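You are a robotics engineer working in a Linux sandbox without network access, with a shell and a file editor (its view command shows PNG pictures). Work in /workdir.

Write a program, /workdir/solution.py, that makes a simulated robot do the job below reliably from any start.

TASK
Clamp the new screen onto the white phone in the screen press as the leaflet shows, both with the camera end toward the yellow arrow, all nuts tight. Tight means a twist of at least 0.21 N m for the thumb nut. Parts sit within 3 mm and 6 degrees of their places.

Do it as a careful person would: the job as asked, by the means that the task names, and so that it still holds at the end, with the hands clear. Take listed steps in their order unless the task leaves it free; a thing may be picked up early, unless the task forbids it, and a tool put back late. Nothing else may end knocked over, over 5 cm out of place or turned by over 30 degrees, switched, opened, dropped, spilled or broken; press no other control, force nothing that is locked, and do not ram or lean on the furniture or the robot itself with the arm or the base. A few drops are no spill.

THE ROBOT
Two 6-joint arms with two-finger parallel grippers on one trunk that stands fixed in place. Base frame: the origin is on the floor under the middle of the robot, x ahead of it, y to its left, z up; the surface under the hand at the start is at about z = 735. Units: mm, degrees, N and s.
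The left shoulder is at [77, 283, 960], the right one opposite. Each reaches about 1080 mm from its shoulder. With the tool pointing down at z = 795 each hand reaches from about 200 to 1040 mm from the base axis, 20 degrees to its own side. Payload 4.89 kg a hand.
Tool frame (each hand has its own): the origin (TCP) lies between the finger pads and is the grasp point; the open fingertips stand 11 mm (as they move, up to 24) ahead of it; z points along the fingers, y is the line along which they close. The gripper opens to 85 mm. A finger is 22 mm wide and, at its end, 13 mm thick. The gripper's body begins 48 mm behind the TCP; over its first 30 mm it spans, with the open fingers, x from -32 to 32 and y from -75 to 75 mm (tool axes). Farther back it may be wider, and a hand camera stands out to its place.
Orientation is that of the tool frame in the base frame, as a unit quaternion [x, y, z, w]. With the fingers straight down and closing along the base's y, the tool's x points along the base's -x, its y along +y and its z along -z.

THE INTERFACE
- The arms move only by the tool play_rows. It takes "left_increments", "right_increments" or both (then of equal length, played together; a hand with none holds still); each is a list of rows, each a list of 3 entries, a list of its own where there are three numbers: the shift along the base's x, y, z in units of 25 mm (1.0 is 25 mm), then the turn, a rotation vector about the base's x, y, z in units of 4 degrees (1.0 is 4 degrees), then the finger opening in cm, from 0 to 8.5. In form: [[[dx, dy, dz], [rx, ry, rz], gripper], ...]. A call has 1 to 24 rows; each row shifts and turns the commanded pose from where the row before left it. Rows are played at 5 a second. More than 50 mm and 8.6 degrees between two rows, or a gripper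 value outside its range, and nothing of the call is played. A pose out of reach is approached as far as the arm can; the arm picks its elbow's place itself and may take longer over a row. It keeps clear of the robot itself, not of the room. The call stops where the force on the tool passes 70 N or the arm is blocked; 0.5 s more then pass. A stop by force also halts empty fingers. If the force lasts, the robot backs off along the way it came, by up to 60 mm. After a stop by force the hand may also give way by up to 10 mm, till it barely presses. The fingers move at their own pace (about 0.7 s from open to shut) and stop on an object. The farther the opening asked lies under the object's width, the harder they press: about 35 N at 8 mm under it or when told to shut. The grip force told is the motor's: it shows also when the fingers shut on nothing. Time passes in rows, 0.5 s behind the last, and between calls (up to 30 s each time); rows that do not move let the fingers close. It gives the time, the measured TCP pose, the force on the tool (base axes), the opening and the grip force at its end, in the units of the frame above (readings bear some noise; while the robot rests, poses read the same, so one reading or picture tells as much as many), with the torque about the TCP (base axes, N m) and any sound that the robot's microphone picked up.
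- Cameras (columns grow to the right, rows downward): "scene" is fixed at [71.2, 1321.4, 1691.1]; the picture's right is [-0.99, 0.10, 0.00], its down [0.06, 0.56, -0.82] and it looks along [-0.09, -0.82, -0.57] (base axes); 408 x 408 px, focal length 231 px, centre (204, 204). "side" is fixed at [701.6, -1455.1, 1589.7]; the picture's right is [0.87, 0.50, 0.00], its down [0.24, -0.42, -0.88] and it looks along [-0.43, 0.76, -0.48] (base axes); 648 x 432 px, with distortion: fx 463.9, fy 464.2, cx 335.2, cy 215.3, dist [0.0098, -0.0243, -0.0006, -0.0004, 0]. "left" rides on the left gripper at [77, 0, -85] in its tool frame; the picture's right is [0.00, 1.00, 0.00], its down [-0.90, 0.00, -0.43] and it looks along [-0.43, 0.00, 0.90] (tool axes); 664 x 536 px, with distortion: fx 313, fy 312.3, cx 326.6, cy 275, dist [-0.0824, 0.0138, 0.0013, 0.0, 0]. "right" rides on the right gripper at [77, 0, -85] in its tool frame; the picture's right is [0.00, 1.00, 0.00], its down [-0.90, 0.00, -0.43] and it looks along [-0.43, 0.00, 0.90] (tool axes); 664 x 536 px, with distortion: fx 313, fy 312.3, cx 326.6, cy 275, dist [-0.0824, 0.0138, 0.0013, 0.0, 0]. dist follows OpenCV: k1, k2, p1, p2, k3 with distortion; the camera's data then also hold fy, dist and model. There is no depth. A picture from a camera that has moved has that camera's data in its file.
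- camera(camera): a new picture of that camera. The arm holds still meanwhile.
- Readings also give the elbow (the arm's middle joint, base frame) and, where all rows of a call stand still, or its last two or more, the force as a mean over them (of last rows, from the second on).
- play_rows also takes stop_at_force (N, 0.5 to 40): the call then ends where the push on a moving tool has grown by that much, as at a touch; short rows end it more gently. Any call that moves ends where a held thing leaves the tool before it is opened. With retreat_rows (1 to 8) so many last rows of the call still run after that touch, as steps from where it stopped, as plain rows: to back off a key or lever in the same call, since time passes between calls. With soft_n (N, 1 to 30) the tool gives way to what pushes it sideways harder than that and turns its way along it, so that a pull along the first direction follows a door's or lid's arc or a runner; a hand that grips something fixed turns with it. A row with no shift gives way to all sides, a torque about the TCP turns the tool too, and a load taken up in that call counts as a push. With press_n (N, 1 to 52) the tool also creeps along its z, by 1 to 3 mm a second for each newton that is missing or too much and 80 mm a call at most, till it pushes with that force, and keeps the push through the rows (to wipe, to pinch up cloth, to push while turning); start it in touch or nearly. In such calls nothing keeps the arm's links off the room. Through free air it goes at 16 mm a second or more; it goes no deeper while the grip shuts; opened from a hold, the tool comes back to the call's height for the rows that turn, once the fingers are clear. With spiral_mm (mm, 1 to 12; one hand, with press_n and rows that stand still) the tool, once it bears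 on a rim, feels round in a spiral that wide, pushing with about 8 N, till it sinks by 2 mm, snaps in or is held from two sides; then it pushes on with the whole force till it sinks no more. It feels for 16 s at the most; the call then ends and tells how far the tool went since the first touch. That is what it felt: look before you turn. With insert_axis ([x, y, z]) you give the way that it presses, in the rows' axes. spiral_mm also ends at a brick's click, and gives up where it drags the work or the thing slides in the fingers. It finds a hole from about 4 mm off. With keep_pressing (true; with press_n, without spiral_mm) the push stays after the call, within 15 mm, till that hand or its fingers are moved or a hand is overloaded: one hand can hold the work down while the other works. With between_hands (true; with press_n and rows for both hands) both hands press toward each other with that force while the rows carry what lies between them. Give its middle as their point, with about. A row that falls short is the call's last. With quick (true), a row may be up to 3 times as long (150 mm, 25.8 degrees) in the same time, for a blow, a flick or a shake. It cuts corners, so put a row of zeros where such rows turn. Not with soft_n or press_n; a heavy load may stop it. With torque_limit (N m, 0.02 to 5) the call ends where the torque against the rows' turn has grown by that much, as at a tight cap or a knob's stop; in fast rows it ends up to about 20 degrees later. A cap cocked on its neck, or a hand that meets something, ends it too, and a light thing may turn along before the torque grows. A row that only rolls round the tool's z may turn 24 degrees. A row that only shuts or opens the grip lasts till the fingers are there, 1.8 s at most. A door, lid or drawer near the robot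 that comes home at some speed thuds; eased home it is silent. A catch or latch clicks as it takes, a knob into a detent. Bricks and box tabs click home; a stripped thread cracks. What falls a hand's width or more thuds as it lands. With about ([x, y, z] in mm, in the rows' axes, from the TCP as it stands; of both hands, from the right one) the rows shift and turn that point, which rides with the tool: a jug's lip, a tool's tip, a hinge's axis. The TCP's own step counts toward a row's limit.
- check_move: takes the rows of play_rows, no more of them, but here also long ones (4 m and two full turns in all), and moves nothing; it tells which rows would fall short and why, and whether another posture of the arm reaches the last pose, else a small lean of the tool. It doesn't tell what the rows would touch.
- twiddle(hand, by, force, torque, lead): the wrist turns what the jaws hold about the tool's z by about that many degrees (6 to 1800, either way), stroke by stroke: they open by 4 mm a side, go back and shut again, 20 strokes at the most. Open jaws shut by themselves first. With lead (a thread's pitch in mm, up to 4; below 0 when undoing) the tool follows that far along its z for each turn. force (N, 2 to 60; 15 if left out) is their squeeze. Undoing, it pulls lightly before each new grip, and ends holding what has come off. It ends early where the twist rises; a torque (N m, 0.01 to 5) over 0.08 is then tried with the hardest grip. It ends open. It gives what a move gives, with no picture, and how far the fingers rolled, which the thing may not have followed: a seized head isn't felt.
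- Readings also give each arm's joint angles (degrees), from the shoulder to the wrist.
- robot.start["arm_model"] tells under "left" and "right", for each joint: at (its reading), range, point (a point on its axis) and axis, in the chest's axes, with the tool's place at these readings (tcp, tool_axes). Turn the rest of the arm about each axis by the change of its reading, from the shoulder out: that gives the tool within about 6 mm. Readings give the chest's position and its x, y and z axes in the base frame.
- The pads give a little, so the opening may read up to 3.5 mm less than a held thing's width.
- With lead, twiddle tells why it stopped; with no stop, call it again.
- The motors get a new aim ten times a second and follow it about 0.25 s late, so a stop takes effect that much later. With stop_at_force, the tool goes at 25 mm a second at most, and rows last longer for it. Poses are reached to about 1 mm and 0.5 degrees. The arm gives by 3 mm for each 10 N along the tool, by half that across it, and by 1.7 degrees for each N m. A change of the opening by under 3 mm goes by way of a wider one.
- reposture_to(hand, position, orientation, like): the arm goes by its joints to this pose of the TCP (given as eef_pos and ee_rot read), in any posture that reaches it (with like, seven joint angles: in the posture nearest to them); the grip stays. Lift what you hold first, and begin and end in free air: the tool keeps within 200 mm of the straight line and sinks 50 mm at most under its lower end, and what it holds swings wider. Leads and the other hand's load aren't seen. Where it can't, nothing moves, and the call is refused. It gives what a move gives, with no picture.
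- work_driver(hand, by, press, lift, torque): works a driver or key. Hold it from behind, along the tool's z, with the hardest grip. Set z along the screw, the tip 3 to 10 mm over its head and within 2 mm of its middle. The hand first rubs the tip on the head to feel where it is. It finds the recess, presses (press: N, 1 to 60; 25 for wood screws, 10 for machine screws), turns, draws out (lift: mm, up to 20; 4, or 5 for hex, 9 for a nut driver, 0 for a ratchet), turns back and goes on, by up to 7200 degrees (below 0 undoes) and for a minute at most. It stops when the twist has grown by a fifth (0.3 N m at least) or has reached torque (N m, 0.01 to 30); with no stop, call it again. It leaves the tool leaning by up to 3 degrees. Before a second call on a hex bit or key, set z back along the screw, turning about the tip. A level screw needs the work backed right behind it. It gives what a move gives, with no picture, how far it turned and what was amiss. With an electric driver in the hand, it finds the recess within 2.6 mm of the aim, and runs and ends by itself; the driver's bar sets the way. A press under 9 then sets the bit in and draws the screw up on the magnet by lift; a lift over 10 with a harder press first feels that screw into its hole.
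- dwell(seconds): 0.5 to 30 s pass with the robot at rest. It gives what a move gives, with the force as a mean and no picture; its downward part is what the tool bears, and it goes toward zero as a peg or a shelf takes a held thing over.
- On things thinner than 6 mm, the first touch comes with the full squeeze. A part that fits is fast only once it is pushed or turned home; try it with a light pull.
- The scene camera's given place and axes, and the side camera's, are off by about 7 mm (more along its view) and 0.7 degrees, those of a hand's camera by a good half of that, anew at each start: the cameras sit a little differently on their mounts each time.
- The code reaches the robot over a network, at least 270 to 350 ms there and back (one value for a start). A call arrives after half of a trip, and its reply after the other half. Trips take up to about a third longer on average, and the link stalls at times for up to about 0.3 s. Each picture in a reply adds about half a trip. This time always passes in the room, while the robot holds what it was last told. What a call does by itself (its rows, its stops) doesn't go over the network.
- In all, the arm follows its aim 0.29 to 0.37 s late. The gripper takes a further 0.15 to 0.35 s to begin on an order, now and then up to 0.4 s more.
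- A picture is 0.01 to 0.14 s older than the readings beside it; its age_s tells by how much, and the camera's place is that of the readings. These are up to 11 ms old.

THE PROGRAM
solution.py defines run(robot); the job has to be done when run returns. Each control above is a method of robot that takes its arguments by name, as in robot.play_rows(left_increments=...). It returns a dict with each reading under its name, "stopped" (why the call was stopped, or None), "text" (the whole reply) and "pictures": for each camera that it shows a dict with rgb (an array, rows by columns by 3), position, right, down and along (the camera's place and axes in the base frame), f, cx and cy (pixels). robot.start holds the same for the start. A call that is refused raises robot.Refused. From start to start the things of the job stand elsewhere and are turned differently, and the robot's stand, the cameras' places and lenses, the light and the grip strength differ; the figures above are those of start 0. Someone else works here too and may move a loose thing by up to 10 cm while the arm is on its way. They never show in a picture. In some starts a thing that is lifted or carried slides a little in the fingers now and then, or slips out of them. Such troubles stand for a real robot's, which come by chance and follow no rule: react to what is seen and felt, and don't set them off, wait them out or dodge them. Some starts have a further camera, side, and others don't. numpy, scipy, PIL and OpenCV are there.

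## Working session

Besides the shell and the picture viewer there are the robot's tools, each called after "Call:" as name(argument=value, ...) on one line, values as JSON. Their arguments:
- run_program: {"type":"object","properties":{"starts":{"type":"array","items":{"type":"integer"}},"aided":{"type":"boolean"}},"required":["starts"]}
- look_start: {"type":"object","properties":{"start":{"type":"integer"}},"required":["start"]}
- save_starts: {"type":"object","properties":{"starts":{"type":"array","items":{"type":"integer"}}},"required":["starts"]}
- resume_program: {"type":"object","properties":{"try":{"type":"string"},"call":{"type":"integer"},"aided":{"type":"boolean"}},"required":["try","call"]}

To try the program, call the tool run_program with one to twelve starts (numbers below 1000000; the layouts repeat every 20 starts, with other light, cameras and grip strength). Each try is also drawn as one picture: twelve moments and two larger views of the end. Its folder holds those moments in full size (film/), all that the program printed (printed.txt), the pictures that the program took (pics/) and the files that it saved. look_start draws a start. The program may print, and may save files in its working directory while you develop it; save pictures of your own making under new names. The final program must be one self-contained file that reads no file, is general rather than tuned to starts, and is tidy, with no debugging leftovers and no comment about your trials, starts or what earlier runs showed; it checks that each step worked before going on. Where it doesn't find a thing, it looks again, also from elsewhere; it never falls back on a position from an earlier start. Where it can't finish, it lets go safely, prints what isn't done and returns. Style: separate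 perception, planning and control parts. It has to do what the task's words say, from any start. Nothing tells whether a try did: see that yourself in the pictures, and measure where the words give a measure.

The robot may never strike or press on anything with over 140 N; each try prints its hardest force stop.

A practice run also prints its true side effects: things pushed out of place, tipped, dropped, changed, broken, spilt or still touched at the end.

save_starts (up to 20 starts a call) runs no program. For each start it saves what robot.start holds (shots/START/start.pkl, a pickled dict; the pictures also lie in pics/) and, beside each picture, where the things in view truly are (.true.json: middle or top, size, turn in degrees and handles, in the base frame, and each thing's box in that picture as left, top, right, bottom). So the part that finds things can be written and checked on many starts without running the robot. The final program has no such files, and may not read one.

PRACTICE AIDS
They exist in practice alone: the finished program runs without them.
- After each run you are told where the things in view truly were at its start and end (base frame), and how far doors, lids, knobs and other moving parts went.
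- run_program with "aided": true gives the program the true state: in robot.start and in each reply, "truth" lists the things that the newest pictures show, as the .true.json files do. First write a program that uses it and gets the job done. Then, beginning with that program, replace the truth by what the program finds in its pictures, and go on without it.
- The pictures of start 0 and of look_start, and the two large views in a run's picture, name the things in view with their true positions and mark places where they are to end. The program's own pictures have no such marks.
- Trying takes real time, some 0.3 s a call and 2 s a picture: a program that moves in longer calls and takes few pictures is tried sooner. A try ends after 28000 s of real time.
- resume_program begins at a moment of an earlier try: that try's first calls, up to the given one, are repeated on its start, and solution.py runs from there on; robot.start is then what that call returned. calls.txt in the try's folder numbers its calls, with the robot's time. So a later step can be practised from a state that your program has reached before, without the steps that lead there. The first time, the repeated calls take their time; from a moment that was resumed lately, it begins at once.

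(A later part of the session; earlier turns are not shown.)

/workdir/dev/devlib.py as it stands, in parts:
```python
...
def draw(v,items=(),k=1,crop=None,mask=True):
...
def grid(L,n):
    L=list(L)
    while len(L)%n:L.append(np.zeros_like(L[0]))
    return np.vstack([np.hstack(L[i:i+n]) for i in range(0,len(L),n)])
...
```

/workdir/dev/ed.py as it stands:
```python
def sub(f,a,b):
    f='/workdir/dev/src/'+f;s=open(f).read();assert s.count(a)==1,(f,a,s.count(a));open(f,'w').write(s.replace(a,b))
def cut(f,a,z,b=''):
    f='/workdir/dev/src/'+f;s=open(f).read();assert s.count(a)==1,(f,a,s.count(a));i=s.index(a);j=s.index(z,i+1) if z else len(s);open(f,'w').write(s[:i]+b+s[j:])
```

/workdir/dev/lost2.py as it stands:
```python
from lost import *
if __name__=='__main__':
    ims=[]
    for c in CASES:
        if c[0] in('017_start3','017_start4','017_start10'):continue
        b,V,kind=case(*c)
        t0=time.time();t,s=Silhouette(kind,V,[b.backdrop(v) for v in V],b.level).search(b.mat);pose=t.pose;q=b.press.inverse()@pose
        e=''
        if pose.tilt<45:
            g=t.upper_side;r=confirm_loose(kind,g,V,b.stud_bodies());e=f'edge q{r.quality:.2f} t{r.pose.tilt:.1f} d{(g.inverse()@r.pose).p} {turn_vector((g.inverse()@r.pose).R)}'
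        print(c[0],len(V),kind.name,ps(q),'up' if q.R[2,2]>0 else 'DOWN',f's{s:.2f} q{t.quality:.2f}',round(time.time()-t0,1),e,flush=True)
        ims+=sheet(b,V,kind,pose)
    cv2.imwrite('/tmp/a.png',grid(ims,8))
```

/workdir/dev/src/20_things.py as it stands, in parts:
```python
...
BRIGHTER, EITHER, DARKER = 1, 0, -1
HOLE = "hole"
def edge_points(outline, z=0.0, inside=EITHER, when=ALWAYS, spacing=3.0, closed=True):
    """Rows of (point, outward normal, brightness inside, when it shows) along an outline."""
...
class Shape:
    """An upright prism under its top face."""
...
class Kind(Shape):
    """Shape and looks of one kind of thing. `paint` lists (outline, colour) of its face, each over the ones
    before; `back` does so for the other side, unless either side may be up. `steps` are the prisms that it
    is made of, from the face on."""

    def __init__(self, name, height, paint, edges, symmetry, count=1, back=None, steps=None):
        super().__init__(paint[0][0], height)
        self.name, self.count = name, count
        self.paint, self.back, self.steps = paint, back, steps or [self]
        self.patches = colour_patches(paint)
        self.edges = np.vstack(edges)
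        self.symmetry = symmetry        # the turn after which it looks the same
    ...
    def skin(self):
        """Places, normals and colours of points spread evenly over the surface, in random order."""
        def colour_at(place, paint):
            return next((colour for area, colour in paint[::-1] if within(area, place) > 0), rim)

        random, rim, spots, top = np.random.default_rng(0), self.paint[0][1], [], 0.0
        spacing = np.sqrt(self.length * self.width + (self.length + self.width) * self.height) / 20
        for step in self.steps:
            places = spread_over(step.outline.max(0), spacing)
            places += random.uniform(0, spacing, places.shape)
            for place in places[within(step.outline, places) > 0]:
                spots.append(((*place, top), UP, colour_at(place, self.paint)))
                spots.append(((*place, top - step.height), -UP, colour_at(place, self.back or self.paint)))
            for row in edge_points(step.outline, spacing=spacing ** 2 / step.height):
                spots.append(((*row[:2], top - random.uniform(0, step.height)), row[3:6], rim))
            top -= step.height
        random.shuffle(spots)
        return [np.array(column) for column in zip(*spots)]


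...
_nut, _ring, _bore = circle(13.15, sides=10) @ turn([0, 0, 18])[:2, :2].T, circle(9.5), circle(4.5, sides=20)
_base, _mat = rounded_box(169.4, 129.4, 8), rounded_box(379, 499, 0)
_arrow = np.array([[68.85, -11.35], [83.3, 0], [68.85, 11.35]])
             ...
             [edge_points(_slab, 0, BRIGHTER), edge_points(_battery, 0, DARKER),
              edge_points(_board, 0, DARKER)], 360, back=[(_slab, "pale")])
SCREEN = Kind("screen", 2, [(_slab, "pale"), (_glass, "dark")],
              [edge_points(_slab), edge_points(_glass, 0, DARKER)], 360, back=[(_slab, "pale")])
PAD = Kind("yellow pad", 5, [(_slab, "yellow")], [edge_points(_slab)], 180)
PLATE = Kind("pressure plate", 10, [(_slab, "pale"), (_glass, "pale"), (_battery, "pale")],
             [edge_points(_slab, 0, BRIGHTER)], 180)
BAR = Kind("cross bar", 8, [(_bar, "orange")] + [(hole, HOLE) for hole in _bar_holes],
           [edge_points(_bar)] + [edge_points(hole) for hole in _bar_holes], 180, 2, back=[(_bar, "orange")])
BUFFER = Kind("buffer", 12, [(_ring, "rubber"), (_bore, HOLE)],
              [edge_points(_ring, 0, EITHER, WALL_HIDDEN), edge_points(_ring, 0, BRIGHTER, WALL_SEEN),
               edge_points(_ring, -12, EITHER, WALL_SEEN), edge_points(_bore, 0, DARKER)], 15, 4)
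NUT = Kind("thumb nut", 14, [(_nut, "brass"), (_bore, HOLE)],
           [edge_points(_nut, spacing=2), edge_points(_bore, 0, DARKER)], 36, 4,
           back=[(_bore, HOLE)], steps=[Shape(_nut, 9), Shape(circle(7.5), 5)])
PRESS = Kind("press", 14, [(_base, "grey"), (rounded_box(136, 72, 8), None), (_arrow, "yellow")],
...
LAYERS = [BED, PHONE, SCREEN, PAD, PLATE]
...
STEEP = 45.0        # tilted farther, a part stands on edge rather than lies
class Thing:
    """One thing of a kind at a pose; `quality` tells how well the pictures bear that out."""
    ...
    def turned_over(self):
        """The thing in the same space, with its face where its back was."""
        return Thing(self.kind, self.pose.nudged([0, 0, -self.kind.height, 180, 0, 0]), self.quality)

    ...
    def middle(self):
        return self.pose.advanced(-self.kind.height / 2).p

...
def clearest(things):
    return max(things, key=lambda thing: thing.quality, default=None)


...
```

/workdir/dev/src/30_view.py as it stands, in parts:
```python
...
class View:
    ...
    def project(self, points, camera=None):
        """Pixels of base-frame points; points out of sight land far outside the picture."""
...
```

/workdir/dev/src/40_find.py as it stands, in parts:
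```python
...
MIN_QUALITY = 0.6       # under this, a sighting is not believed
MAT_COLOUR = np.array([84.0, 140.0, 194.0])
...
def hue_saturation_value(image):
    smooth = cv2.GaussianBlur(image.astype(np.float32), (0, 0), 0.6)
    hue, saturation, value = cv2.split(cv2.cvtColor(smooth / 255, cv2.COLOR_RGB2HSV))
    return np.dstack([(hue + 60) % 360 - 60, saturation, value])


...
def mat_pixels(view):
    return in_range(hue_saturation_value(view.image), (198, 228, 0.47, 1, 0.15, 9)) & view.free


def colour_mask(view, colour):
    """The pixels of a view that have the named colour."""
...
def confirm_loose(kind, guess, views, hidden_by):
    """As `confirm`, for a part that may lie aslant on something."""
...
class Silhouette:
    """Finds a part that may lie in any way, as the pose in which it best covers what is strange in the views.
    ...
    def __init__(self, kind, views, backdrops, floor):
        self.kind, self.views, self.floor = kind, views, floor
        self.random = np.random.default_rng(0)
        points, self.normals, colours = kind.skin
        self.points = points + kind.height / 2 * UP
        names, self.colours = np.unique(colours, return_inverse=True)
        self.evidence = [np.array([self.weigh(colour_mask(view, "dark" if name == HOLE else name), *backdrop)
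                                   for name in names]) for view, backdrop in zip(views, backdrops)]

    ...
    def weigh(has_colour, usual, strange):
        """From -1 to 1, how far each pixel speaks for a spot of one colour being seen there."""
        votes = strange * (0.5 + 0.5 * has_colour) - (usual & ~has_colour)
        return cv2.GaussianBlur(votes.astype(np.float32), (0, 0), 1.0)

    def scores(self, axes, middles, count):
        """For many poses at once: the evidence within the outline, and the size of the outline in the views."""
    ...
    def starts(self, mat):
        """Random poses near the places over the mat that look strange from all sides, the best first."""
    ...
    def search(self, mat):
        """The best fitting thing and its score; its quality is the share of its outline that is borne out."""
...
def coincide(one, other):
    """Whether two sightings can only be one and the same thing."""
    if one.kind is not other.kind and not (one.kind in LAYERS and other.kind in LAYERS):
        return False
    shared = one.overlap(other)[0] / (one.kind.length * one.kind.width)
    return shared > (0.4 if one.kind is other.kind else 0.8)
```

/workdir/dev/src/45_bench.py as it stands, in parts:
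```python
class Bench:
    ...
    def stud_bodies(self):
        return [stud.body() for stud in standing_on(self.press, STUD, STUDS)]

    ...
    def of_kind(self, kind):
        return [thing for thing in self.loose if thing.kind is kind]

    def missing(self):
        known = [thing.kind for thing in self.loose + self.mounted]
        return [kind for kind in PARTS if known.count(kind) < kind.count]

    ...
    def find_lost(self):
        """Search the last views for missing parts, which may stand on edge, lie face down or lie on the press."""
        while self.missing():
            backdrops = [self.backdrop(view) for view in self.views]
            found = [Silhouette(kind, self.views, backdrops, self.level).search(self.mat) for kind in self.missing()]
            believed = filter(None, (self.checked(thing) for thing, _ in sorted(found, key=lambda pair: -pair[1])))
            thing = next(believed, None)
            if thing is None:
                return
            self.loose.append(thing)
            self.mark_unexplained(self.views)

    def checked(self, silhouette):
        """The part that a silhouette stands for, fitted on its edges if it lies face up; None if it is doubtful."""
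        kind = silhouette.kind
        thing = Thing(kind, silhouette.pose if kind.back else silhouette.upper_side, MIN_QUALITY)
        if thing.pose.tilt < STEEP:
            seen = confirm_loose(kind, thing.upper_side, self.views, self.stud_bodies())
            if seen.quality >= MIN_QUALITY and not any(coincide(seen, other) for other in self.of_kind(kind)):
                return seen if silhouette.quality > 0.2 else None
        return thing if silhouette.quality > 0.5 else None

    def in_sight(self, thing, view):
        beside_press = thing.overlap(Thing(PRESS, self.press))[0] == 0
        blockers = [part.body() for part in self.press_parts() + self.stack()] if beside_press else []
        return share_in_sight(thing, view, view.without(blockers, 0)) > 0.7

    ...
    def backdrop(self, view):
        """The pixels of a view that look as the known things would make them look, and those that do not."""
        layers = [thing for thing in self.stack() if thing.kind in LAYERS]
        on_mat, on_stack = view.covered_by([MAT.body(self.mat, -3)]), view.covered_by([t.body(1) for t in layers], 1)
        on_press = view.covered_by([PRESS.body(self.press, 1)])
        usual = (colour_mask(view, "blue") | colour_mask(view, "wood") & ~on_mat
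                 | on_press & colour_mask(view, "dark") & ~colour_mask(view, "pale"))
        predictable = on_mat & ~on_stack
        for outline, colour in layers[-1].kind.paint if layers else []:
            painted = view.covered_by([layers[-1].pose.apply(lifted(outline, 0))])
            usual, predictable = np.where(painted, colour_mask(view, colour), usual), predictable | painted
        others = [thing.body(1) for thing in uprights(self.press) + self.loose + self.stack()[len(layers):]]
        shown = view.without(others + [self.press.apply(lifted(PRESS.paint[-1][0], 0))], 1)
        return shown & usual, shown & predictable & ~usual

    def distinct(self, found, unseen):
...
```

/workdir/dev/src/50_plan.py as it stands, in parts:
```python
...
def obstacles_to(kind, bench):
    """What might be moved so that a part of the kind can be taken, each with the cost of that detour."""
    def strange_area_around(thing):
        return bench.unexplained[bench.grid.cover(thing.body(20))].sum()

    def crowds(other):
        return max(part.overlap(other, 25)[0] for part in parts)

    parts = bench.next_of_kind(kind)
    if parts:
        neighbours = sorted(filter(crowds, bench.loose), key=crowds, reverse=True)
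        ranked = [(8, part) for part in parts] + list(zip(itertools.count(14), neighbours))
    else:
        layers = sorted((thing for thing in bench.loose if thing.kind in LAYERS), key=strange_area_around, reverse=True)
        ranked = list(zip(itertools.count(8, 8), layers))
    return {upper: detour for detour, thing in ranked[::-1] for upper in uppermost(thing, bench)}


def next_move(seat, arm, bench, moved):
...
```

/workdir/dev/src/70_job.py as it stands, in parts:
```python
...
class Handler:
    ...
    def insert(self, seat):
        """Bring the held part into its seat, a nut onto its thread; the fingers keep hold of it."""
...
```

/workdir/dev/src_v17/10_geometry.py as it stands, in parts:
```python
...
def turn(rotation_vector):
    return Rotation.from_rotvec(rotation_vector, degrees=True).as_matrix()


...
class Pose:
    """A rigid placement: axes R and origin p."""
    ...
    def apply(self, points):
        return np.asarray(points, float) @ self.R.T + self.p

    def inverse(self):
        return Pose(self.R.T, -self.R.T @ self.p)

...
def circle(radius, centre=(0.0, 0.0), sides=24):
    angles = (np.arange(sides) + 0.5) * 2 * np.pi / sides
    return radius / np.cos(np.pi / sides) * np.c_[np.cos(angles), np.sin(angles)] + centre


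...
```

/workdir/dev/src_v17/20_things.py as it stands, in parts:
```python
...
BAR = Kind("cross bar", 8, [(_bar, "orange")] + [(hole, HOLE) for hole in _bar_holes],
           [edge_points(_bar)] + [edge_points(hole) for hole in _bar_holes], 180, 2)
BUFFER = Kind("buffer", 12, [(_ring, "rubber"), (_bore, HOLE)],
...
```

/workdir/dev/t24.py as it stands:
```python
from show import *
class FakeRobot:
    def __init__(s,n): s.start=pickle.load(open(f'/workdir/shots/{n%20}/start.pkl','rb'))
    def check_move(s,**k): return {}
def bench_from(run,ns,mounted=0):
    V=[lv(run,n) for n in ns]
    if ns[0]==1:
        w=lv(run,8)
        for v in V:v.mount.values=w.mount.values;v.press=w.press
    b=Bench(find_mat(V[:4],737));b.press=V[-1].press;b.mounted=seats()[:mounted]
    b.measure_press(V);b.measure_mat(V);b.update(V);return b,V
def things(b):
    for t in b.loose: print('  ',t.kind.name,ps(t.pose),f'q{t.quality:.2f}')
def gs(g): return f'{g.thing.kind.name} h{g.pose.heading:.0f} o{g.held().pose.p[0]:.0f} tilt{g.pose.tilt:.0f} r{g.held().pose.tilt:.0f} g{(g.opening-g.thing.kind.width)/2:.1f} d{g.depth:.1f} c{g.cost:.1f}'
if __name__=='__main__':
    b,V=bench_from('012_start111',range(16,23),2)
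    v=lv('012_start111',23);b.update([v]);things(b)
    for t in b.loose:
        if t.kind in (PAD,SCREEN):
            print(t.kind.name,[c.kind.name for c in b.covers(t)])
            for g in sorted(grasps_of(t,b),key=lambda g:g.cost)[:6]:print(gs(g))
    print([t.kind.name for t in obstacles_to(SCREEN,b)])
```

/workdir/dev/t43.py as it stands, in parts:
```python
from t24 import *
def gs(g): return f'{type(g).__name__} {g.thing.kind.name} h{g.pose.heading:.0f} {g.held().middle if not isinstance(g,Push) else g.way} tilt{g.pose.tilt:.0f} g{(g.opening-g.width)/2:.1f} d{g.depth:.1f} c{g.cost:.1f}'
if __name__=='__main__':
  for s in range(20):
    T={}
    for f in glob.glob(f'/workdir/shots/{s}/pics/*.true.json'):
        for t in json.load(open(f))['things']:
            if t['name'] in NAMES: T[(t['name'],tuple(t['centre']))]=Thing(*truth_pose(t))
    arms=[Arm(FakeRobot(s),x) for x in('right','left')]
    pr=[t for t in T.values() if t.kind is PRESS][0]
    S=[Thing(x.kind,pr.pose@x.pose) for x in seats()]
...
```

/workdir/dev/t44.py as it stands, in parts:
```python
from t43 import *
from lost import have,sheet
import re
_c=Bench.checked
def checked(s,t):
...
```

View /tmp/a.png

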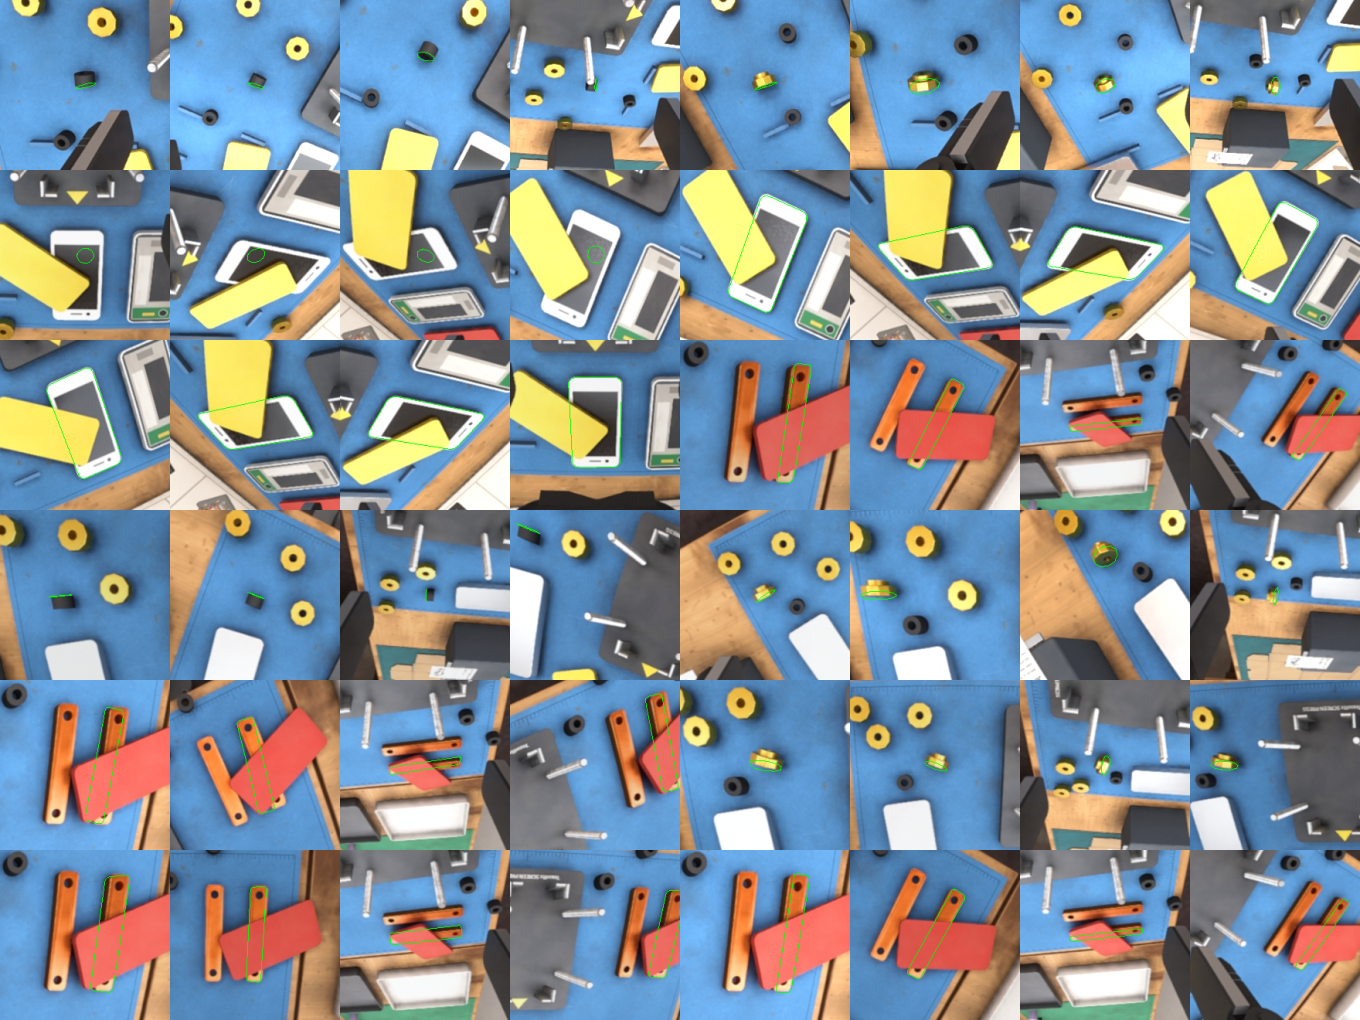

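```bash
cd /workdir/dev; python - <<'EOF'
import sys; sys.path.insert(0,'/workdir/dev')
from ed import *
sub('40_find.py','''np.array([self.weigh(colour_mask(view, "dark" if name == HOLE else name), *backdrop)
                                   for name in names]) for view, backdrop in zip(views, backdrops)]''','''np.array([self.weigh(colour_mask(view, name), *backdrop) for name in names])
                         for view, backdrop in zip(views, backdrops)]''')
sub('40_find.py','''        names, self.colours = np.unique(colours, return_inverse=True)
''','''        colours = np.where(np.isin(colours, (HOLE, "rubber")), "dark", colours)
        names, self.colours = np.unique(colours, return_inverse=True)
''')
sub('45_bench.py','''            believed = filter(None, (self.checked(thing) for thing, _ in sorted(found, key=lambda pair: -pair[1])))
            thing = next(believed, None)
''','''            found.sort(key=lambda pair: -pair[1] * pair[0].kind.length * pair[0].kind.width)
            thing = next(filter(None, (self.checked(thing) for thing, _ in found)), None)
''')
EOF
cat > t45.py <<'EOF'
from t43 import *
import os
for run in sys.argv[1:]:
    b,V=bench_from(run,range(1,8));B=[b.backdrop(v) for v in V];out=[]
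    for k in SCREEN,PLATE,BAR,BUFFER,NUT:
        t,s=Silhouette(k,V,B,b.level).search(b.mat);out.append(f'{k.name[:6]} q{t.quality:.2f} s{s:.2f} t{t.pose.tilt:.0f} {b.mat.inverse().apply(t.middle).round()}')
    print(run,[k.name for k in b.missing()],' | '.join(out),flush=True)
EOF
export OMP_NUM_THREADS=1 OPENBLAS_NUM_THREADS=1; (python t44.py | grep -A1 "buffer" | grep sil > /tmp/o1.txt; python t45.py 018_start120 018_start121 018_start123 >> /tmp/o1.txt) & python t45.py 018_start124 018_start125 018_start127 018_start129 018_start130 018_start133 018_start139 018_start146 018_start151; wait; cat /tmp/o1.txt
```

```text
018_start124 ['cross bar'] screen q-0.02 s-0.01 t54 [-98. 162.  28.] | pressu q0.00 s0.00 t70 [-228.  291.   67.] | cross  q0.16 s0.18 t34 [-74. 163.  26.] | buffer q0.49 s0.80 t0 [-29. 162.   6.] | thumb  q0.26 s0.44 t11 [-32. 162.   9.]
018_start125 [] screen q-0.00 s-0.00 t2 [149. -21.  12.] | pressu q0.00 s0.00 t56 [269. -54.  87.] | cross  q0.00 s0.00 t33 [103.  85.  21.] | buffer q0.20 s0.27 t20 [-150.  -13.    9.] | thumb  q0.00 s0.00 t3 [ 80. -13.  10.]
018_start127 ['screen'] screen q0.61 s1.42 t2 [103.   0.   7.] | pressu q0.43 s0.91 t2 [104.  -1.   7.] | cross  q0.44 s0.85 t4 [102.  16.   7.] | buffer q0.97 s1.72 t6 [69. -3.  8.] | thumb  q0.80 s1.79 t4 [54. -9.  9.]
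018_start129 [] screen q0.00 s0.00 t64 [249. -81.  94.] | pressu q0.00 s0.00 t39 [-226.  282.   71.] | cross  q0.00 s0.00 t42 [129.  88.  23.] | buffer q0.20 s0.27 t17 [-150.  -16.    9.] | thumb  q0.01 s0.01 t66 [-141.  -26.   23.]
018_start130 ['screen', 'cross bar'] screen q0.22 s0.48 t8 [104.   1.  11.] | pressu q0.17 s0.33 t8 [103.  -1.  10.] | cross  q0.27 s0.50 t7 [96. 17.  8.] | buffer q0.88 s1.41 t10 [71. 18.  8.] | thumb  q0.72 s1.32 t3 [56. 16.  8.]
018_start133 [] screen q-0.00 s-0.00 t65 [-204.   20.   99.] | pressu q0.00 s0.00 t87 [ 217. -230.   90.] | cross  q0.00 s0.00 t40 [119. -71.  24.] | buffer q0.22 s0.31 t6 [-138.    1.    8.] | thumb  q-0.04 s-0.03 t79 [-123.   35.   27.]
018_start139 ['screen'] screen q0.32 s0.71 t1 [107.   9.   4.] | pressu q0.22 s0.45 t5 [100.  10.   9.] | cross  q0.33 s0.61 t5 [109.  21.   7.] | buffer q1.00 s1.70 t4 [112.  21.   9.] | thumb  q0.70 s1.40 t39 [145.  22.   9.]
018_start146 ['cross bar'] screen q0.07 s0.12 t15 [-81. 193.  10.] | pressu q0.06 s0.08 t7 [-82. 194.  11.] | cross  q0.45 s0.40 t13 [-108.  218.    8.] | buffer q0.47 s0.75 t5 [-31. 172.   7.] | thumb  q0.35 s0.63 t2 [-35. 174.   7.]
018_start151 ['screen', 'cross bar'] screen q0.39 s0.83 t5 [127.  -2.   9.] | pressu q0.26 s0.51 t4 [126.  -4.  10.] | cross  q0.31 s0.61 t2 [132.  14.   6.] | buffer q0.99 s1.94 t5 [160.   4.   7.] | thumb  q0.59 s1.33 t38 [170.   4.   5.]
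   sil buffer (438.7,-119.4,745.7) yaw -78.2 tilt 83.9 [-0.97 -0.21 -0.11] q0.51 -> (450.3,-116.9,747.0) yaw -78.2 tilt 83.9 q0.60
   sil screen (556.0,0.7,744.7) yaw 0.7 tilt 0.4 [-0.01  0.    1.  ] q0.60 -> (556.0,0.7,744.7) yaw 0.7 tilt 0.4 q0.60
   sil buffer (426.8,138.9,745.8) yaw -69.4 tilt 84.4 [-0.99  0.1  -0.1 ] q0.46 -> None
   sil cross bar (412.4,199.0,746.7) yaw 0.3 tilt 6.4 [0.01 0.11 0.99] q0.25 -> None
   sil buffer (357.1,-4.9,751.1) yaw 82.8 tilt 85.3 [ 0.97 -0.24 -0.08] q0.27 -> None
018_start120 [] screen q-0.00 s-0.00 t42 [-213.   27.   31.] | pressu q-0.00 s-0.00 t89 [116. 284.  93.] | cross  q0.00 s0.00 t26 [111. -57.  22.] | buffer q0.21 s0.28 t19 [-141.   -7.   11.] | thumb  q-0.03 s-0.02 t78 [-127.  -19.   26.]
018_start121 ['screen'] screen q0.56 s1.26 t2 [104.   0.   7.] | pressu q0.36 s0.74 t1 [105.  -1.   6.] | cross  q0.50 s0.98 t2 [105.  15.   6.] | buffer q0.98 s1.72 t8 [132.  11.   9.] | thumb  q0.79 s1.44 t1 [55. 16.  7.]
018_start123 [] screen q-0.00 s-0.00 t41 [-211.   40.   45.] | pressu q0.00 s0.00 t86 [-224.  289.   86.] | cross  q-0.00 s-0.00 t32 [101. -10.  17.] | buffer q0.18 s0.25 t14 [-145.   10.    9.] | thumb  q-0.03 s-0.02 t78 [-132.   -5.   26.]
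```

```bash
cd /workdir/dev; cat > t46.py <<'EOF'
from t43 import *
b,V=bench_from('015_start12',range(9,16));ims=[];ms=[]
for v in V:
    u,s=b.backdrop(v)
    for p in [(418,-183,747)],[(357,-5,751)]:
        c=v.project(np.array(p,float))[0].astype(int).clip(40,[620,490]);sl=np.s_[c[1]-40:c[1]+40,c[0]-40:c[0]+40]
        im=draw(v,mask=False)[sl];m=np.dstack([u[sl]*160,colour_mask(v,'dark')[sl]*160,s[sl]*255]).astype(np.uint8)
        ims.append(cv2.resize(np.hstack([im,m]),None,fx=2,fy=2,interpolation=cv2.INTER_NEAREST))
    mat=mat_pixels(v);gain=MAT_COLOUR/np.median(v.image[mat],axis=0);h=hue_saturation_value(v.image*gain)
    c=v.project(np.array([(418,-183,747.)]))[0].astype(int).clip(10,520);print(np.percentile(h[c[1]-4:c[1]+5,c[0]-4:c[0]+5].reshape(-1,3),[10,50,90],axis=0).T.tolist().__repr__()[:0],np.percentile(h[c[1]-4:c[1]+5,c[0]-4:c[0]+5].reshape(-1,3),[10,50,90],axis=0).T.ravel(), np.percentile(h[mat][:,1:],[0.2,1,5],axis=0).T.ravel())
cv2.imwrite('/tmp/a.png',grid(ims,4))
EOF
python t46.py
```

```text
 [212.11 228.55 266.     0.03   0.11   0.54   0.27   0.29   0.53] [0.49 0.5  0.53 0.34 0.43 0.57]
 [210.38 219.06 267.06   0.03   0.17   0.55   0.24   0.28   0.68] [0.48 0.5  0.53 0.29 0.39 0.53]
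 [213.83 219.78 227.45   0.03   0.06   0.43   0.6    0.95   0.95] [0.48 0.49 0.53 0.32 0.41 0.53]
 [105.69 118.45 133.43   0.01   0.01   0.02   0.95   0.95   0.95] [0.49 0.5  0.53 0.33 0.43 0.55]
 [210.52 220.69 232.38   0.06   0.19   0.54   0.2    0.31   0.69] [0.5  0.51 0.54 0.22 0.31 0.5 ]
 [211.57 228.88 275.82   0.03   0.11   0.54   0.26   0.29   0.61] [0.49 0.5  0.53 0.29 0.41 0.57]
 [209.02 209.22 209.45   0.57   0.58   0.58   0.81   0.82   0.83] [0.5  0.5  0.53 0.28 0.37 0.52]
```

View /tmp/a.png

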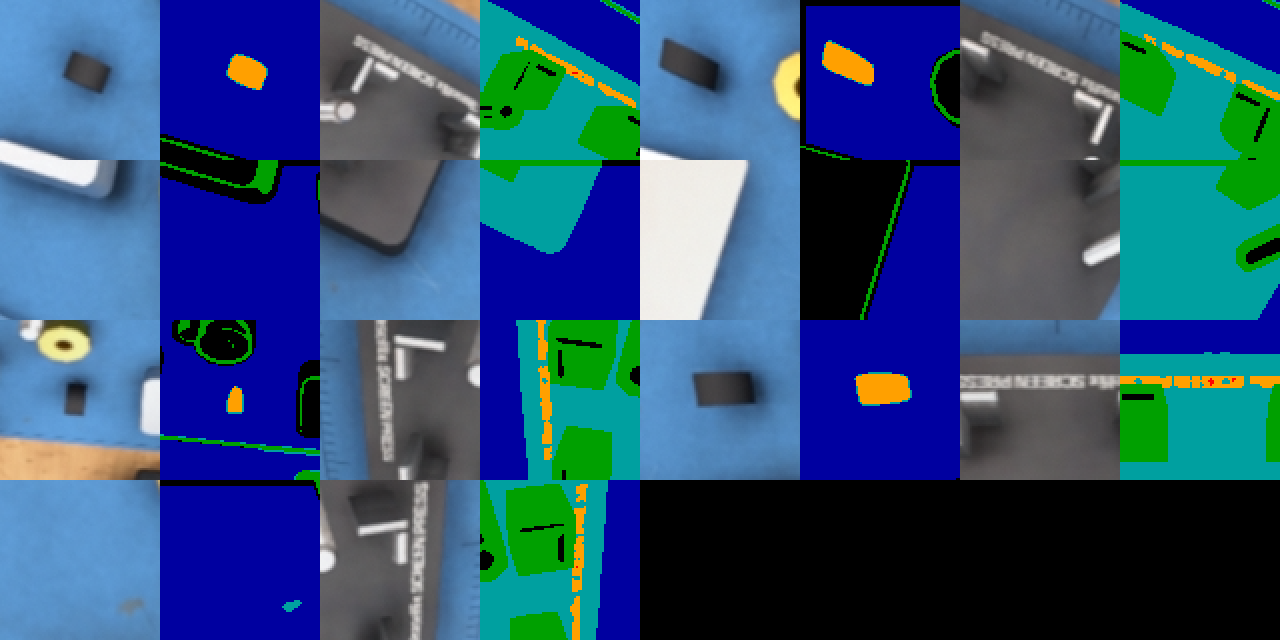

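```bash
cd /workdir/dev; cat > t46.py <<'EOF'
from t43 import *
b,V=bench_from('015_start12',range(9,16))
B=[b.backdrop(v) for v in V];B=[(u,cv2.morphologyEx(s.astype(np.uint8),cv2.MORPH_OPEN,np.ones((5,5),np.uint8))>0) for u,s in B]
S=Silhouette(BUFFER,V,B,b.level);t,s=S.search(b.mat);print(t.middle,t.pose.R[:,2],t.quality,s)
ims=[]
for v,(u,st) in zip(V,B):
    print(Silhouette(BUFFER,[v],[(u,st)],b.level).scores(t.pose.R[None],t.middle[None],2000),v.project(t.middle[None]))
    c=v.project(t.middle[None])[0].astype(int).clip(40,[620,490])
    ims.append(draw(v,[(BUFFER,t.pose)],k=3,crop=(c[0]-40,c[1]-40,c[0]+40,c[1]+40),mask=False))
cv2.imwrite('/tmp/a.png',grid(ims,4));print(len(BUFFER.skin[0]))
EOF
python t46.py
```

```text
[367.25 197.84 743.72] [ 0.02 -0.12 -0.99] 0.5027608342162413 0.5452115957482102
(array([0.14]), array([0.27])) [[631.23 273.05]]
(array([0.14]), array([0.28])) [[436.62 164.3 ]]
(array([0.]), array([0.])) [[537.72 -38.82]]
(array([-0.]), array([0.])) [[742.46 108.07]]
(array([-0.]), array([0.])) [[ 256.16 -297.09]]
(array([0.14]), array([0.28])) [[595.05 133.28]]
(array([0.13]), array([0.25])) [[402.23 332.46]]
612
```

```bash
cd /workdir/dev; cat >> t46.py <<'EOF'
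T=Thing(BUFFER,Pose(turn([0,90,0]),(425.6,-182,746.5)));ims=[]
for v,(u,st) in zip(V,B):
    print(Silhouette(BUFFER,[v],[(u,st)],b.level).scores(T.pose.R[None],T.middle[None],2000),v.project(T.middle[None]))
    ims.append(cv2.resize(draw(v,[(BUFFER,T.pose)]),None,fx=.5,fy=.5,interpolation=cv2.INTER_AREA))
cv2.imwrite('/tmp/a.png',grid(ims,4))
A,M=S.starts(b.mat);print(M[:20].round())
EOF
python t46.py | tail -28
```

```text
[367.25 197.84 743.72] [ 0.02 -0.12 -0.99] 0.5027608342162413 0.5452115957482102
(array([0.14]), array([0.27])) [[631.23 273.05]]
(array([0.14]), array([0.28])) [[436.62 164.3 ]]
(array([0.]), array([0.])) [[537.72 -38.82]]
(array([-0.]), array([0.])) [[742.46 108.07]]
(array([-0.]), array([0.])) [[ 256.16 -297.09]]
(array([0.14]), array([0.28])) [[595.05 133.28]]
(array([0.13]), array([0.25])) [[402.23 332.46]]
612
(array([-0.06]), array([0.18])) [[280.88 153.47]]Traceback (most recent call last):
  File "/workdir/dev/t46.py", line 14, in <module>
    ims.append(cv2.resize(draw(v,[(BUFFER,T.pose)]),None,fx=.5,fy=.5,interpolation=cv2.INTER_AREA))
                          ~~~~^^^^^^^^^^^^^^^^^^^^^
  File "/workdir/dev/devlib.py", line 14, in draw
    cs,_=cv2.findContours(cv2.resize(v.free,None,fx=k,fy=k,interpolation=cv2.INTER_NEAREST),cv2.RETR_LIST,cv2.CHAIN_APPROX_NONE);cv2.drawContours(im,cs,-1,(255,0,255),1)
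                          ~~~~~~~~~~^^^^^^^^^^^^^^^^^^^^^^^^^^^^^^^^^^^^^^^^^^^^^^^^^^^^^^^
cv2.error: OpenCV(4.12.0) :-1: error: (-5:Bad argument) in function 'resize'
> Overload resolution failed:
>  - src data type = bool is not supported
>  - Expected Ptr<cv::UMat> for argument 'src'
```

```bash
cd /workdir/dev; sed -i 's/cv2.resize(v.free,/cv2.resize(v.free.astype(np.uint8),/' devlib.py; python t46.py | tail -27 | head -12
```

```text
(array([-0.06]), array([0.18])) [[280.88 153.47]]
(array([-0.06]), array([0.18])) [[23.39 39.84]]
(array([-0.]), array([0.])) [[  66.69 -232.79]]
(array([-0.]), array([0.])) [[373.05 -55.75]]
(array([-0.09]), array([0.18])) [[291.39 333.88]]
(array([-0.06]), array([0.18])) [[ 82.85 205.59]]
(array([-0.]), array([0.])) [[ 261.05 -174.14]]
[[371. 194. 747.]
 [370. 198. 744.]
 [374. 196. 747.]
 [373. 197. 745.]
 [370. 196. 748.]
```

View /tmp/a.png

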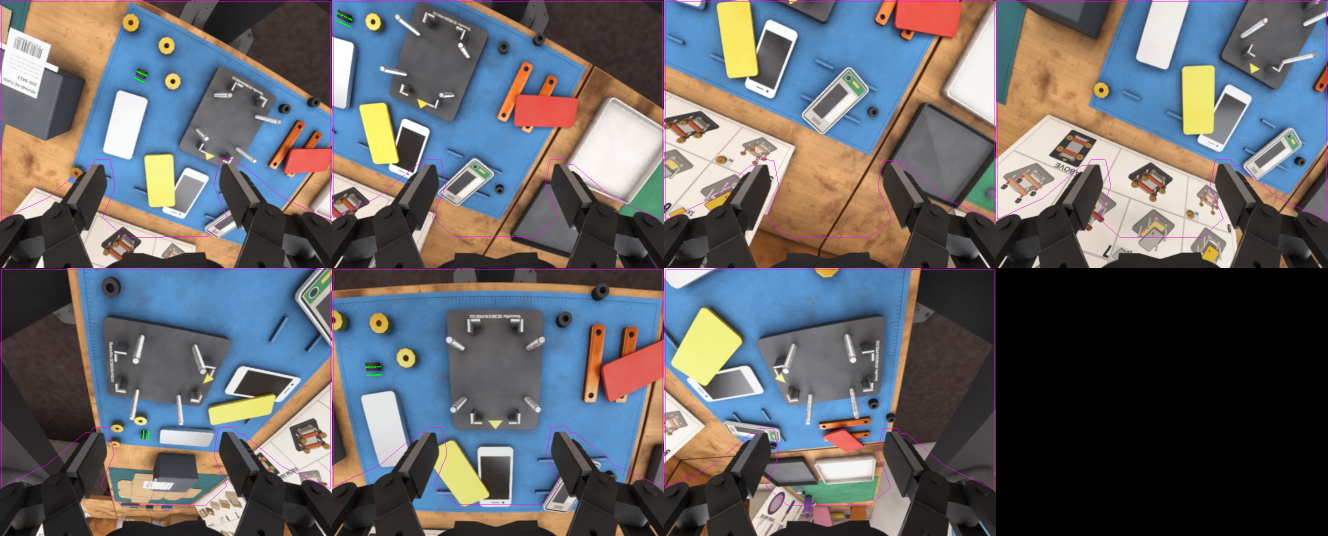

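```bash
cd /workdir/dev; cat > t46.py <<'EOF'
from t43 import *
b,V=bench_from('015_start12',range(9,16))
B=[b.backdrop(v) for v in V]
S=Silhouette(BUFFER,V,B,b.level)
for x in 410,413,416,419:
  for z in 744,747,750:
    print(x,z,[f'{s:.2f}' for s in S.scores(np.array([turn([0,90,0])]*3),np.array([(x,y,z) for y in(-186,-183,-180)],float),2000)[0]])
print(BUFFER.skin[0].min(0),BUFFER.skin[0].max(0))
T=Thing(BUFFER,Pose(turn([0,90,0]),(419,-183,746.5)));ims=[]
for v in V[0],V[1],V[4],V[5]:
    c=v.project(T.middle[None])[0].astype(int).clip(25,[620,490])
    ims.append(draw(v,[(BUFFER,T.pose)],k=6,crop=(c[0]-25,c[1]-25,c[0]+25,c[1]+25),mask=False))
cv2.imwrite('/tmp/a.png',grid(ims,4))
EOF
python t46.py
```

```text
410 744 ['0.03', '0.03', '-0.07']
410 747 ['0.00', '0.07', '0.04']
410 750 ['-0.08', '0.01', '0.03']
413 744 ['0.21', '0.23', '0.12']
413 747 ['0.19', '0.26', '0.24']
413 750 ['0.09', '0.20', '0.23']
416 744 ['0.07', '0.08', '-0.01']
416 747 ['0.07', '0.14', '0.11']
416 750 ['0.01', '0.09', '0.12']
419 744 ['-0.23', '-0.24', '-0.30']
419 747 ['-0.21', '-0.18', '-0.21']
419 750 ['-0.24', '-0.20', '-0.19']
[ -9.5  -9.5 -12. ] [9.5 9.5 0. ]
```

View /tmp/a.png

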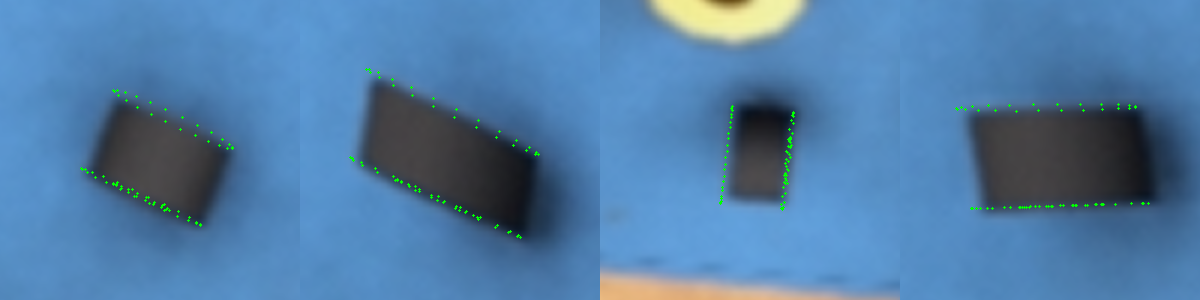

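```bash
cd /workdir/dev; python - <<'EOF'
import sys; sys.path.insert(0,'/workdir/dev')
from ed import *
sub('45_bench.py','''        return shown & usual, shown & predictable & ~usual
''','''        strange = cv2.morphologyEx((predictable & ~usual).astype(np.uint8), cv2.MORPH_OPEN, np.ones((5, 5)))
        return shown & (cv2.erode(usual.astype(np.uint8), np.ones((3, 3))) > 0), shown & (strange > 0)
''')
cut('45_bench.py','''    def checked(self''','''    def in_sight''','''    def checked(self, silhouette):
        """The part that a silhouette stands for, or None; one that lies flat has to show its edges too."""
        kind, side = silhouette.kind, silhouette.upper_side
        if side.tilt < STEEP and silhouette.quality > 0.2:
            seen = confirm_loose(kind, side, self.views, self.stud_bodies())
            if kind.back and seen.quality < 0.8:
                back = confirm_loose(kind.back, side, self.views, self.stud_bodies())
                seen = clearest([seen, Thing(kind, back.turned_over().pose, min(back.quality, 0.75))])
            is_new = not any(coincide(seen, other) for other in self.of_kind(kind))
            return seen if seen.quality >= MIN_QUALITY and is_new else None
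        return Thing(kind, silhouette.pose if kind.back else side, MIN_QUALITY) if silhouette.quality > 0.4 else None

''')
T='20_things.py'
sub(T,'''    before; `back` does so for the other side, unless either side may be up. `steps` are the prisms that it
    is made of, from the face on."""''','''    before. `back` is the kind that it looks like from the other side, unless either side may be up. `steps` are
    the prisms that it is made of, from the face on."""''')
sub(T,'colour_at(place, self.back or self.paint)','colour_at(place, (self.back or self).paint)')
sub(T,'''edge_points(_board, 0, DARKER)], 360, back=[(_slab, "pale")])''','''edge_points(_board, 0, DARKER)], 360,
             back=Kind("back of the phone", 6, [(_slab, "pale")], [edge_points(_slab)], 180))''')
sub(T,'''edge_points(_glass, 0, DARKER)], 360, back=[(_slab, "pale")])''','''edge_points(_glass, 0, DARKER)], 360,
              back=Kind("back of the screen", 2, [(_slab, "pale")], [edge_points(_slab)], 180))''')
sub(T,''', 180, 2, back=[(_bar, "orange")])''',''', 180, 2)''')
sub(T,'''           back=[(_bore, HOLE)], steps=[Shape(_nut, 9), Shape(circle(7.5), 5)])''','''           back=Kind("collar", 14, [(_collar, "brass"), (_bore, HOLE)], [edge_points(_collar)], 15),
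           steps=[Shape(_nut, 9), Shape(_collar, 5)])''')
sub(T,'''_base, _mat =''','''_collar, _base, _mat =''')
sub(T,'''_collar, _base, _mat = rounded''','''_collar, _base, _mat = circle(7.5), rounded''')
sub('50_plan.py','''    if parts:
        neighbours = sorted(filter(crowds, bench.loose), key=crowds, reverse=True)
        ranked = [(8, part) for part in parts] + list(zip(itertools.count(14), neighbours))
    else:
        layers = sorted((thing for thing in bench.loose if thing.kind in LAYERS), key=strange_area_around, reverse=True)
        ranked = list(zip(itertools.count(8, 8), layers))
''','''    ranked = [(8, part) for part in parts]
    if parts:
        ranked += zip(itertools.count(14), sorted(filter(crowds, bench.loose), key=crowds, reverse=True))
    if all(part.is_overturned for part in parts):       # it may lie hidden under a layer
        layers = sorted((thing for thing in bench.loose if thing.kind in LAYERS), key=strange_area_around, reverse=True)
        ranked += zip(itertools.count(40 if parts else 8, 8), layers)
''')
EOF
(python t44.py | grep "sil" > /tmp/o1.txt) & python lost2.py; wait; cat /tmp/o1.txt
```

```text
016_start126 7 phone (82.8,-8.1,19.0) yaw -4.7 tilt 32.2 up s1.39 q0.66 5.5 edge q0.89 t32.5 d[ 0.27 -0.81  0.43] [0.26 0.89 1.02]
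018_start129 7 screen (0.2,-5.4,17.8) yaw -179.2 tilt 10.0 up s0.99 q0.41 4.9 edge q0.96 t12.4 d[0.04 0.17 1.23] [  1.01  -3.71 179.  ]
018_start133 7 red bed (91.8,153.8,-4.3) yaw -158.7 tilt 5.3 up s1.93 q0.94 4.5 edge q0.99 t4.3 d[ 0.29 -0.23 -0.02] [4.31 1.68 0.41]
018_start133 7 red bed (3.1,-80.2,4.4) yaw -1.3 tilt 1.0 up s2.00 q0.86 4.3 edge q0.95 t0.1 d[1.14 0.63 0.47] [ 0.99 -0.45  0.26]
016_start114 7 yellow pad (0.0,10.1,17.0) yaw -179.0 tilt 9.1 DOWN s1.83 q0.77 4.4 edge q0.98 t11.8 d[-0.7  -0.34  1.54] [-2.7   1.17 -0.44]
016_start128 7 red bed (-82.1,-73.9,1.9) yaw -11.6 tilt 2.6 up s1.73 q0.72 4.5 edge q0.98 t1.4 d[0.42 0.69 2.6 ] [ 1.71 -2.26  3.25]
012_start106 7 screen (-14.7,116.9,-6.1) yaw 8.8 tilt 10.0 up s2.41 q0.92 3.9 edge q1.00 t10.4 d[ 0.22  0.18 -1.28] [ 0.4   0.05 -0.4 ]
012_start109 7 pressure plate (128.7,-137.5,-8.4) yaw -177.3 tilt 1.0 DOWN s1.71 q0.93 4.7 edge q1.00 t7.3 d[ 0.76 -0.88 -2.61] [ 7.03 -1.12 -0.36]
012_start103 7 cross bar (-11.3,132.2,-4.3) yaw 168.2 tilt 2.1 up s1.64 q0.84 4.4 edge q0.91 t3.1 d[ 0.34 -0.66 -2.47] [-1.22  1.24 -0.62]
017_start5 3 red bed (30.1,25.3,40.4) yaw -164.5 tilt 57.0 up s0.38 q0.75 1.7 
017_start7 6 yellow pad (46.7,61.7,22.6) yaw -39.2 tilt 65.9 up s0.63 q0.76 3.5 
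017_start11 5 cross bar (58.8,65.2,8.2) yaw 72.8 tilt 82.7 up s0.45 q0.45 3.0 
017_start9 3 cross bar (18.8,49.2,23.7) yaw 107.2 tilt 31.3 up s0.51 q0.64 2.3 edge q0.98 t33.2 d[ 0.42 -0.12 -0.57] [6.09 0.84 0.37]
   sil buffer (450.8,-118.0,746.4) yaw 94.2 tilt 89.4 [1.   0.09 0.01] q0.52 -> (450.8,-118.0,746.4) yaw 94.2 tilt 89.4 q0.60
   sil thumb nut (470.2,-165.9,749.5) yaw -135.8 tilt 72.3 [ 0.93 -0.22 -0.3 ] q0.57 -> (470.2,-165.9,749.5) yaw -135.8 tilt 72.3 q0.60
   sil screen (555.3,0.5,744.7) yaw 0.6 tilt 0.8 [-0.   -0.01  1.  ] q0.61 -> None
   sil buffer (526.6,9.8,737.9) yaw -40.0 tilt 6.5 [ 0.09  0.06 -0.99] q1.00 -> None
   sil screen (555.2,1.0,744.9) yaw 0.9 tilt 0.5 [-0.01  0.    1.  ] q0.63 -> None
   sil cross bar (409.0,185.9,758.4) yaw 163.6 tilt 13.8 [-0.24  0.02  0.97] q0.23 -> None
   sil buffer (369.8,197.0,737.4) yaw 76.7 tilt 4.5 [ 0.03 -0.07 -1.  ] q0.51 -> None
   sil cross bar (411.4,197.7,747.0) yaw -2.7 tilt 1.8 [-0.03  0.02  1.  ] q0.26 -> None
   sil thumb nut (399.7,-209.3,751.2) yaw 128.1 tilt 79.6 [0.96 0.21 0.18] q0.59 -> (399.7,-209.3,751.2) yaw 128.1 tilt 79.6 q0.60
   sil cross bar (412.3,197.1,739.9) yaw -1.2 tilt 2.3 [ 0.04  0.01 -1.  ] q0.25 -> None
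   sil cross bar (410.4,194.5,741.4) yaw 172.0 tilt 5.9 [ 0.09  0.05 -0.99] q0.23 -> None
   sil thumb nut (400.6,-141.1,752.4) yaw 58.2 tilt 68.5 [-0.86  0.35  0.37] q0.59 -> (400.6,-141.1,752.4) yaw 58.2 tilt 68.5 q0.60
   sil cross bar (411.1,194.8,749.6) yaw 177.7 tilt 20.9 [-0.05 -0.35  0.93] q0.22 -> None
   sil cross bar (412.2,194.3,750.2) yaw -6.4 tilt 6.7 [-0.08  0.09  0.99] q0.24 -> None
```

```bash
cd /workdir/dev; python - <<'EOF'
import sys; sys.path.insert(0,'/workdir/dev')
from ed import *
sub('45_bench.py','''        return shown & (cv2.erode(usual.astype(np.uint8), np.ones((3, 3))) > 0), shown & (strange > 0)
''','''        dark_fringe = cv2.dilate(strange * colour_mask(view, "dark"), np.ones((3, 3)))      # blue bleeds into it
        return shown & usual & (dark_fringe == 0), shown & (strange > 0)
''')
EOF
grep -h -A12 UPSIDE ../runs/01[45]_*/log.txt | cut -c1-260 | head -30; python t44.py | grep "sil" | grep -v "bar\|screen"
```

```text
   sil buffer (450.5,-117.3,746.8) yaw 96.6 tilt 89.3 [0.99 0.16 0.01] q0.51 -> (450.5,-117.3,746.8) yaw 96.6 tilt 89.3 q0.60
   sil thumb nut (461.0,-163.7,752.6) yaw 76.3 tilt 71.5 [-0.93  0.2   0.32] q0.55 -> (461.0,-163.7,752.6) yaw 76.3 tilt 71.5 q0.60
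   sil buffer (525.6,10.0,738.4) yaw -22.8 tilt 6.6 [ 0.11  0.04 -0.99] q1.00 -> None
   sil buffer (366.0,197.1,737.4) yaw -30.7 tilt 5.6 [-0.02 -0.1  -1.  ] q0.53 -> None
   sil thumb nut (399.7,-209.2,751.5) yaw 135.9 tilt 75.7 [0.96 0.16 0.25] q0.58 -> (399.7,-209.2,751.5) yaw 135.9 tilt 75.7 q0.60
   sil thumb nut (400.5,-140.6,752.3) yaw 55.2 tilt 71.2 [-0.85  0.41  0.32] q0.59 -> (400.5,-140.6,752.3) yaw 55.2 tilt 71.2 q0.60
```

```bash
cd /workdir/dev; cat > t47.py <<'EOF'
from t43 import *
P,N,C=NUT.skin;r=np.linalg.norm(P[:,:2],axis=1)
inner=(np.abs(P[:,2]+9)<1e-6)&(r<7.5)&(np.abs(N[:,2])>.5)
print(len(P),inner.sum())
for run,n in ('015_start3',25),('015_start12',25),('015_start12',36):
    b,V=bench_from(run,range(n-6,n+1));B=[b.backdrop(v) for v in V]
    for name,keep in ('all',np.ones(len(P),bool)),('noinner',~inner),('walls+ends',~((np.abs(P[:,2]+9)<1e-6)&(np.abs(N[:,2])>.5)&((r<7.5)|(N[:,2]>0)))):
        NUT.__dict__['skin']=[P[keep],N[keep],C[keep]];o=[]
        for seed in range(3):
            S=Silhouette(NUT,V,B,b.level);S.random=np.random.default_rng(seed);t,s=S.search(b.mat);o.append(f'{t.pose.R[:,2]} s{s:.3f}')
        print(run,n,name,o,flush=True)
EOF
python t47.py
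```

```text
644 93
015_start3 25 all ['[-0.93  0.2   0.32] s0.690', '[-0.91  0.15  0.39] s0.679', '[-0.92  0.31  0.23] s0.676']
015_start3 25 noinner ['[ 1.   -0.   -0.02] s0.696', '[ 0.98 -0.16 -0.06] s0.699', '[ 0.94 -0.19 -0.27] s0.702']
015_start3 25 walls+ends ['[ 1.   -0.   -0.02] s0.696', '[ 0.98 -0.16 -0.06] s0.699', '[ 0.94 -0.19 -0.27] s0.702']
015_start12 25 all ['[0.96 0.16 0.25] s0.654', '[0.95 0.16 0.26] s0.649', '[0.94 0.22 0.25] s0.649']
015_start12 25 noinner ['[0.97 0.12 0.19] s0.644', '[0.97 0.22 0.1 ] s0.642', '[0.98 0.14 0.14] s0.656']
015_start12 25 walls+ends ['[0.97 0.12 0.19] s0.644', '[0.97 0.22 0.1 ] s0.642', '[0.98 0.14 0.14] s0.656']
015_start12 36 all ['[-0.85  0.41  0.32] s0.591', '[-0.85  0.38  0.37] s0.588', '[-0.87  0.41  0.27] s0.587']
015_start12 36 noinner ['[ 0.92 -0.34 -0.2 ] s0.602', '[ 0.89 -0.4  -0.23] s0.614', '[ 0.89 -0.42 -0.18] s0.615']
015_start12 36 walls+ends ['[ 0.92 -0.34 -0.2 ] s0.602', '[ 0.89 -0.4  -0.23] s0.614', '[ 0.89 -0.42 -0.18] s0.615']
```

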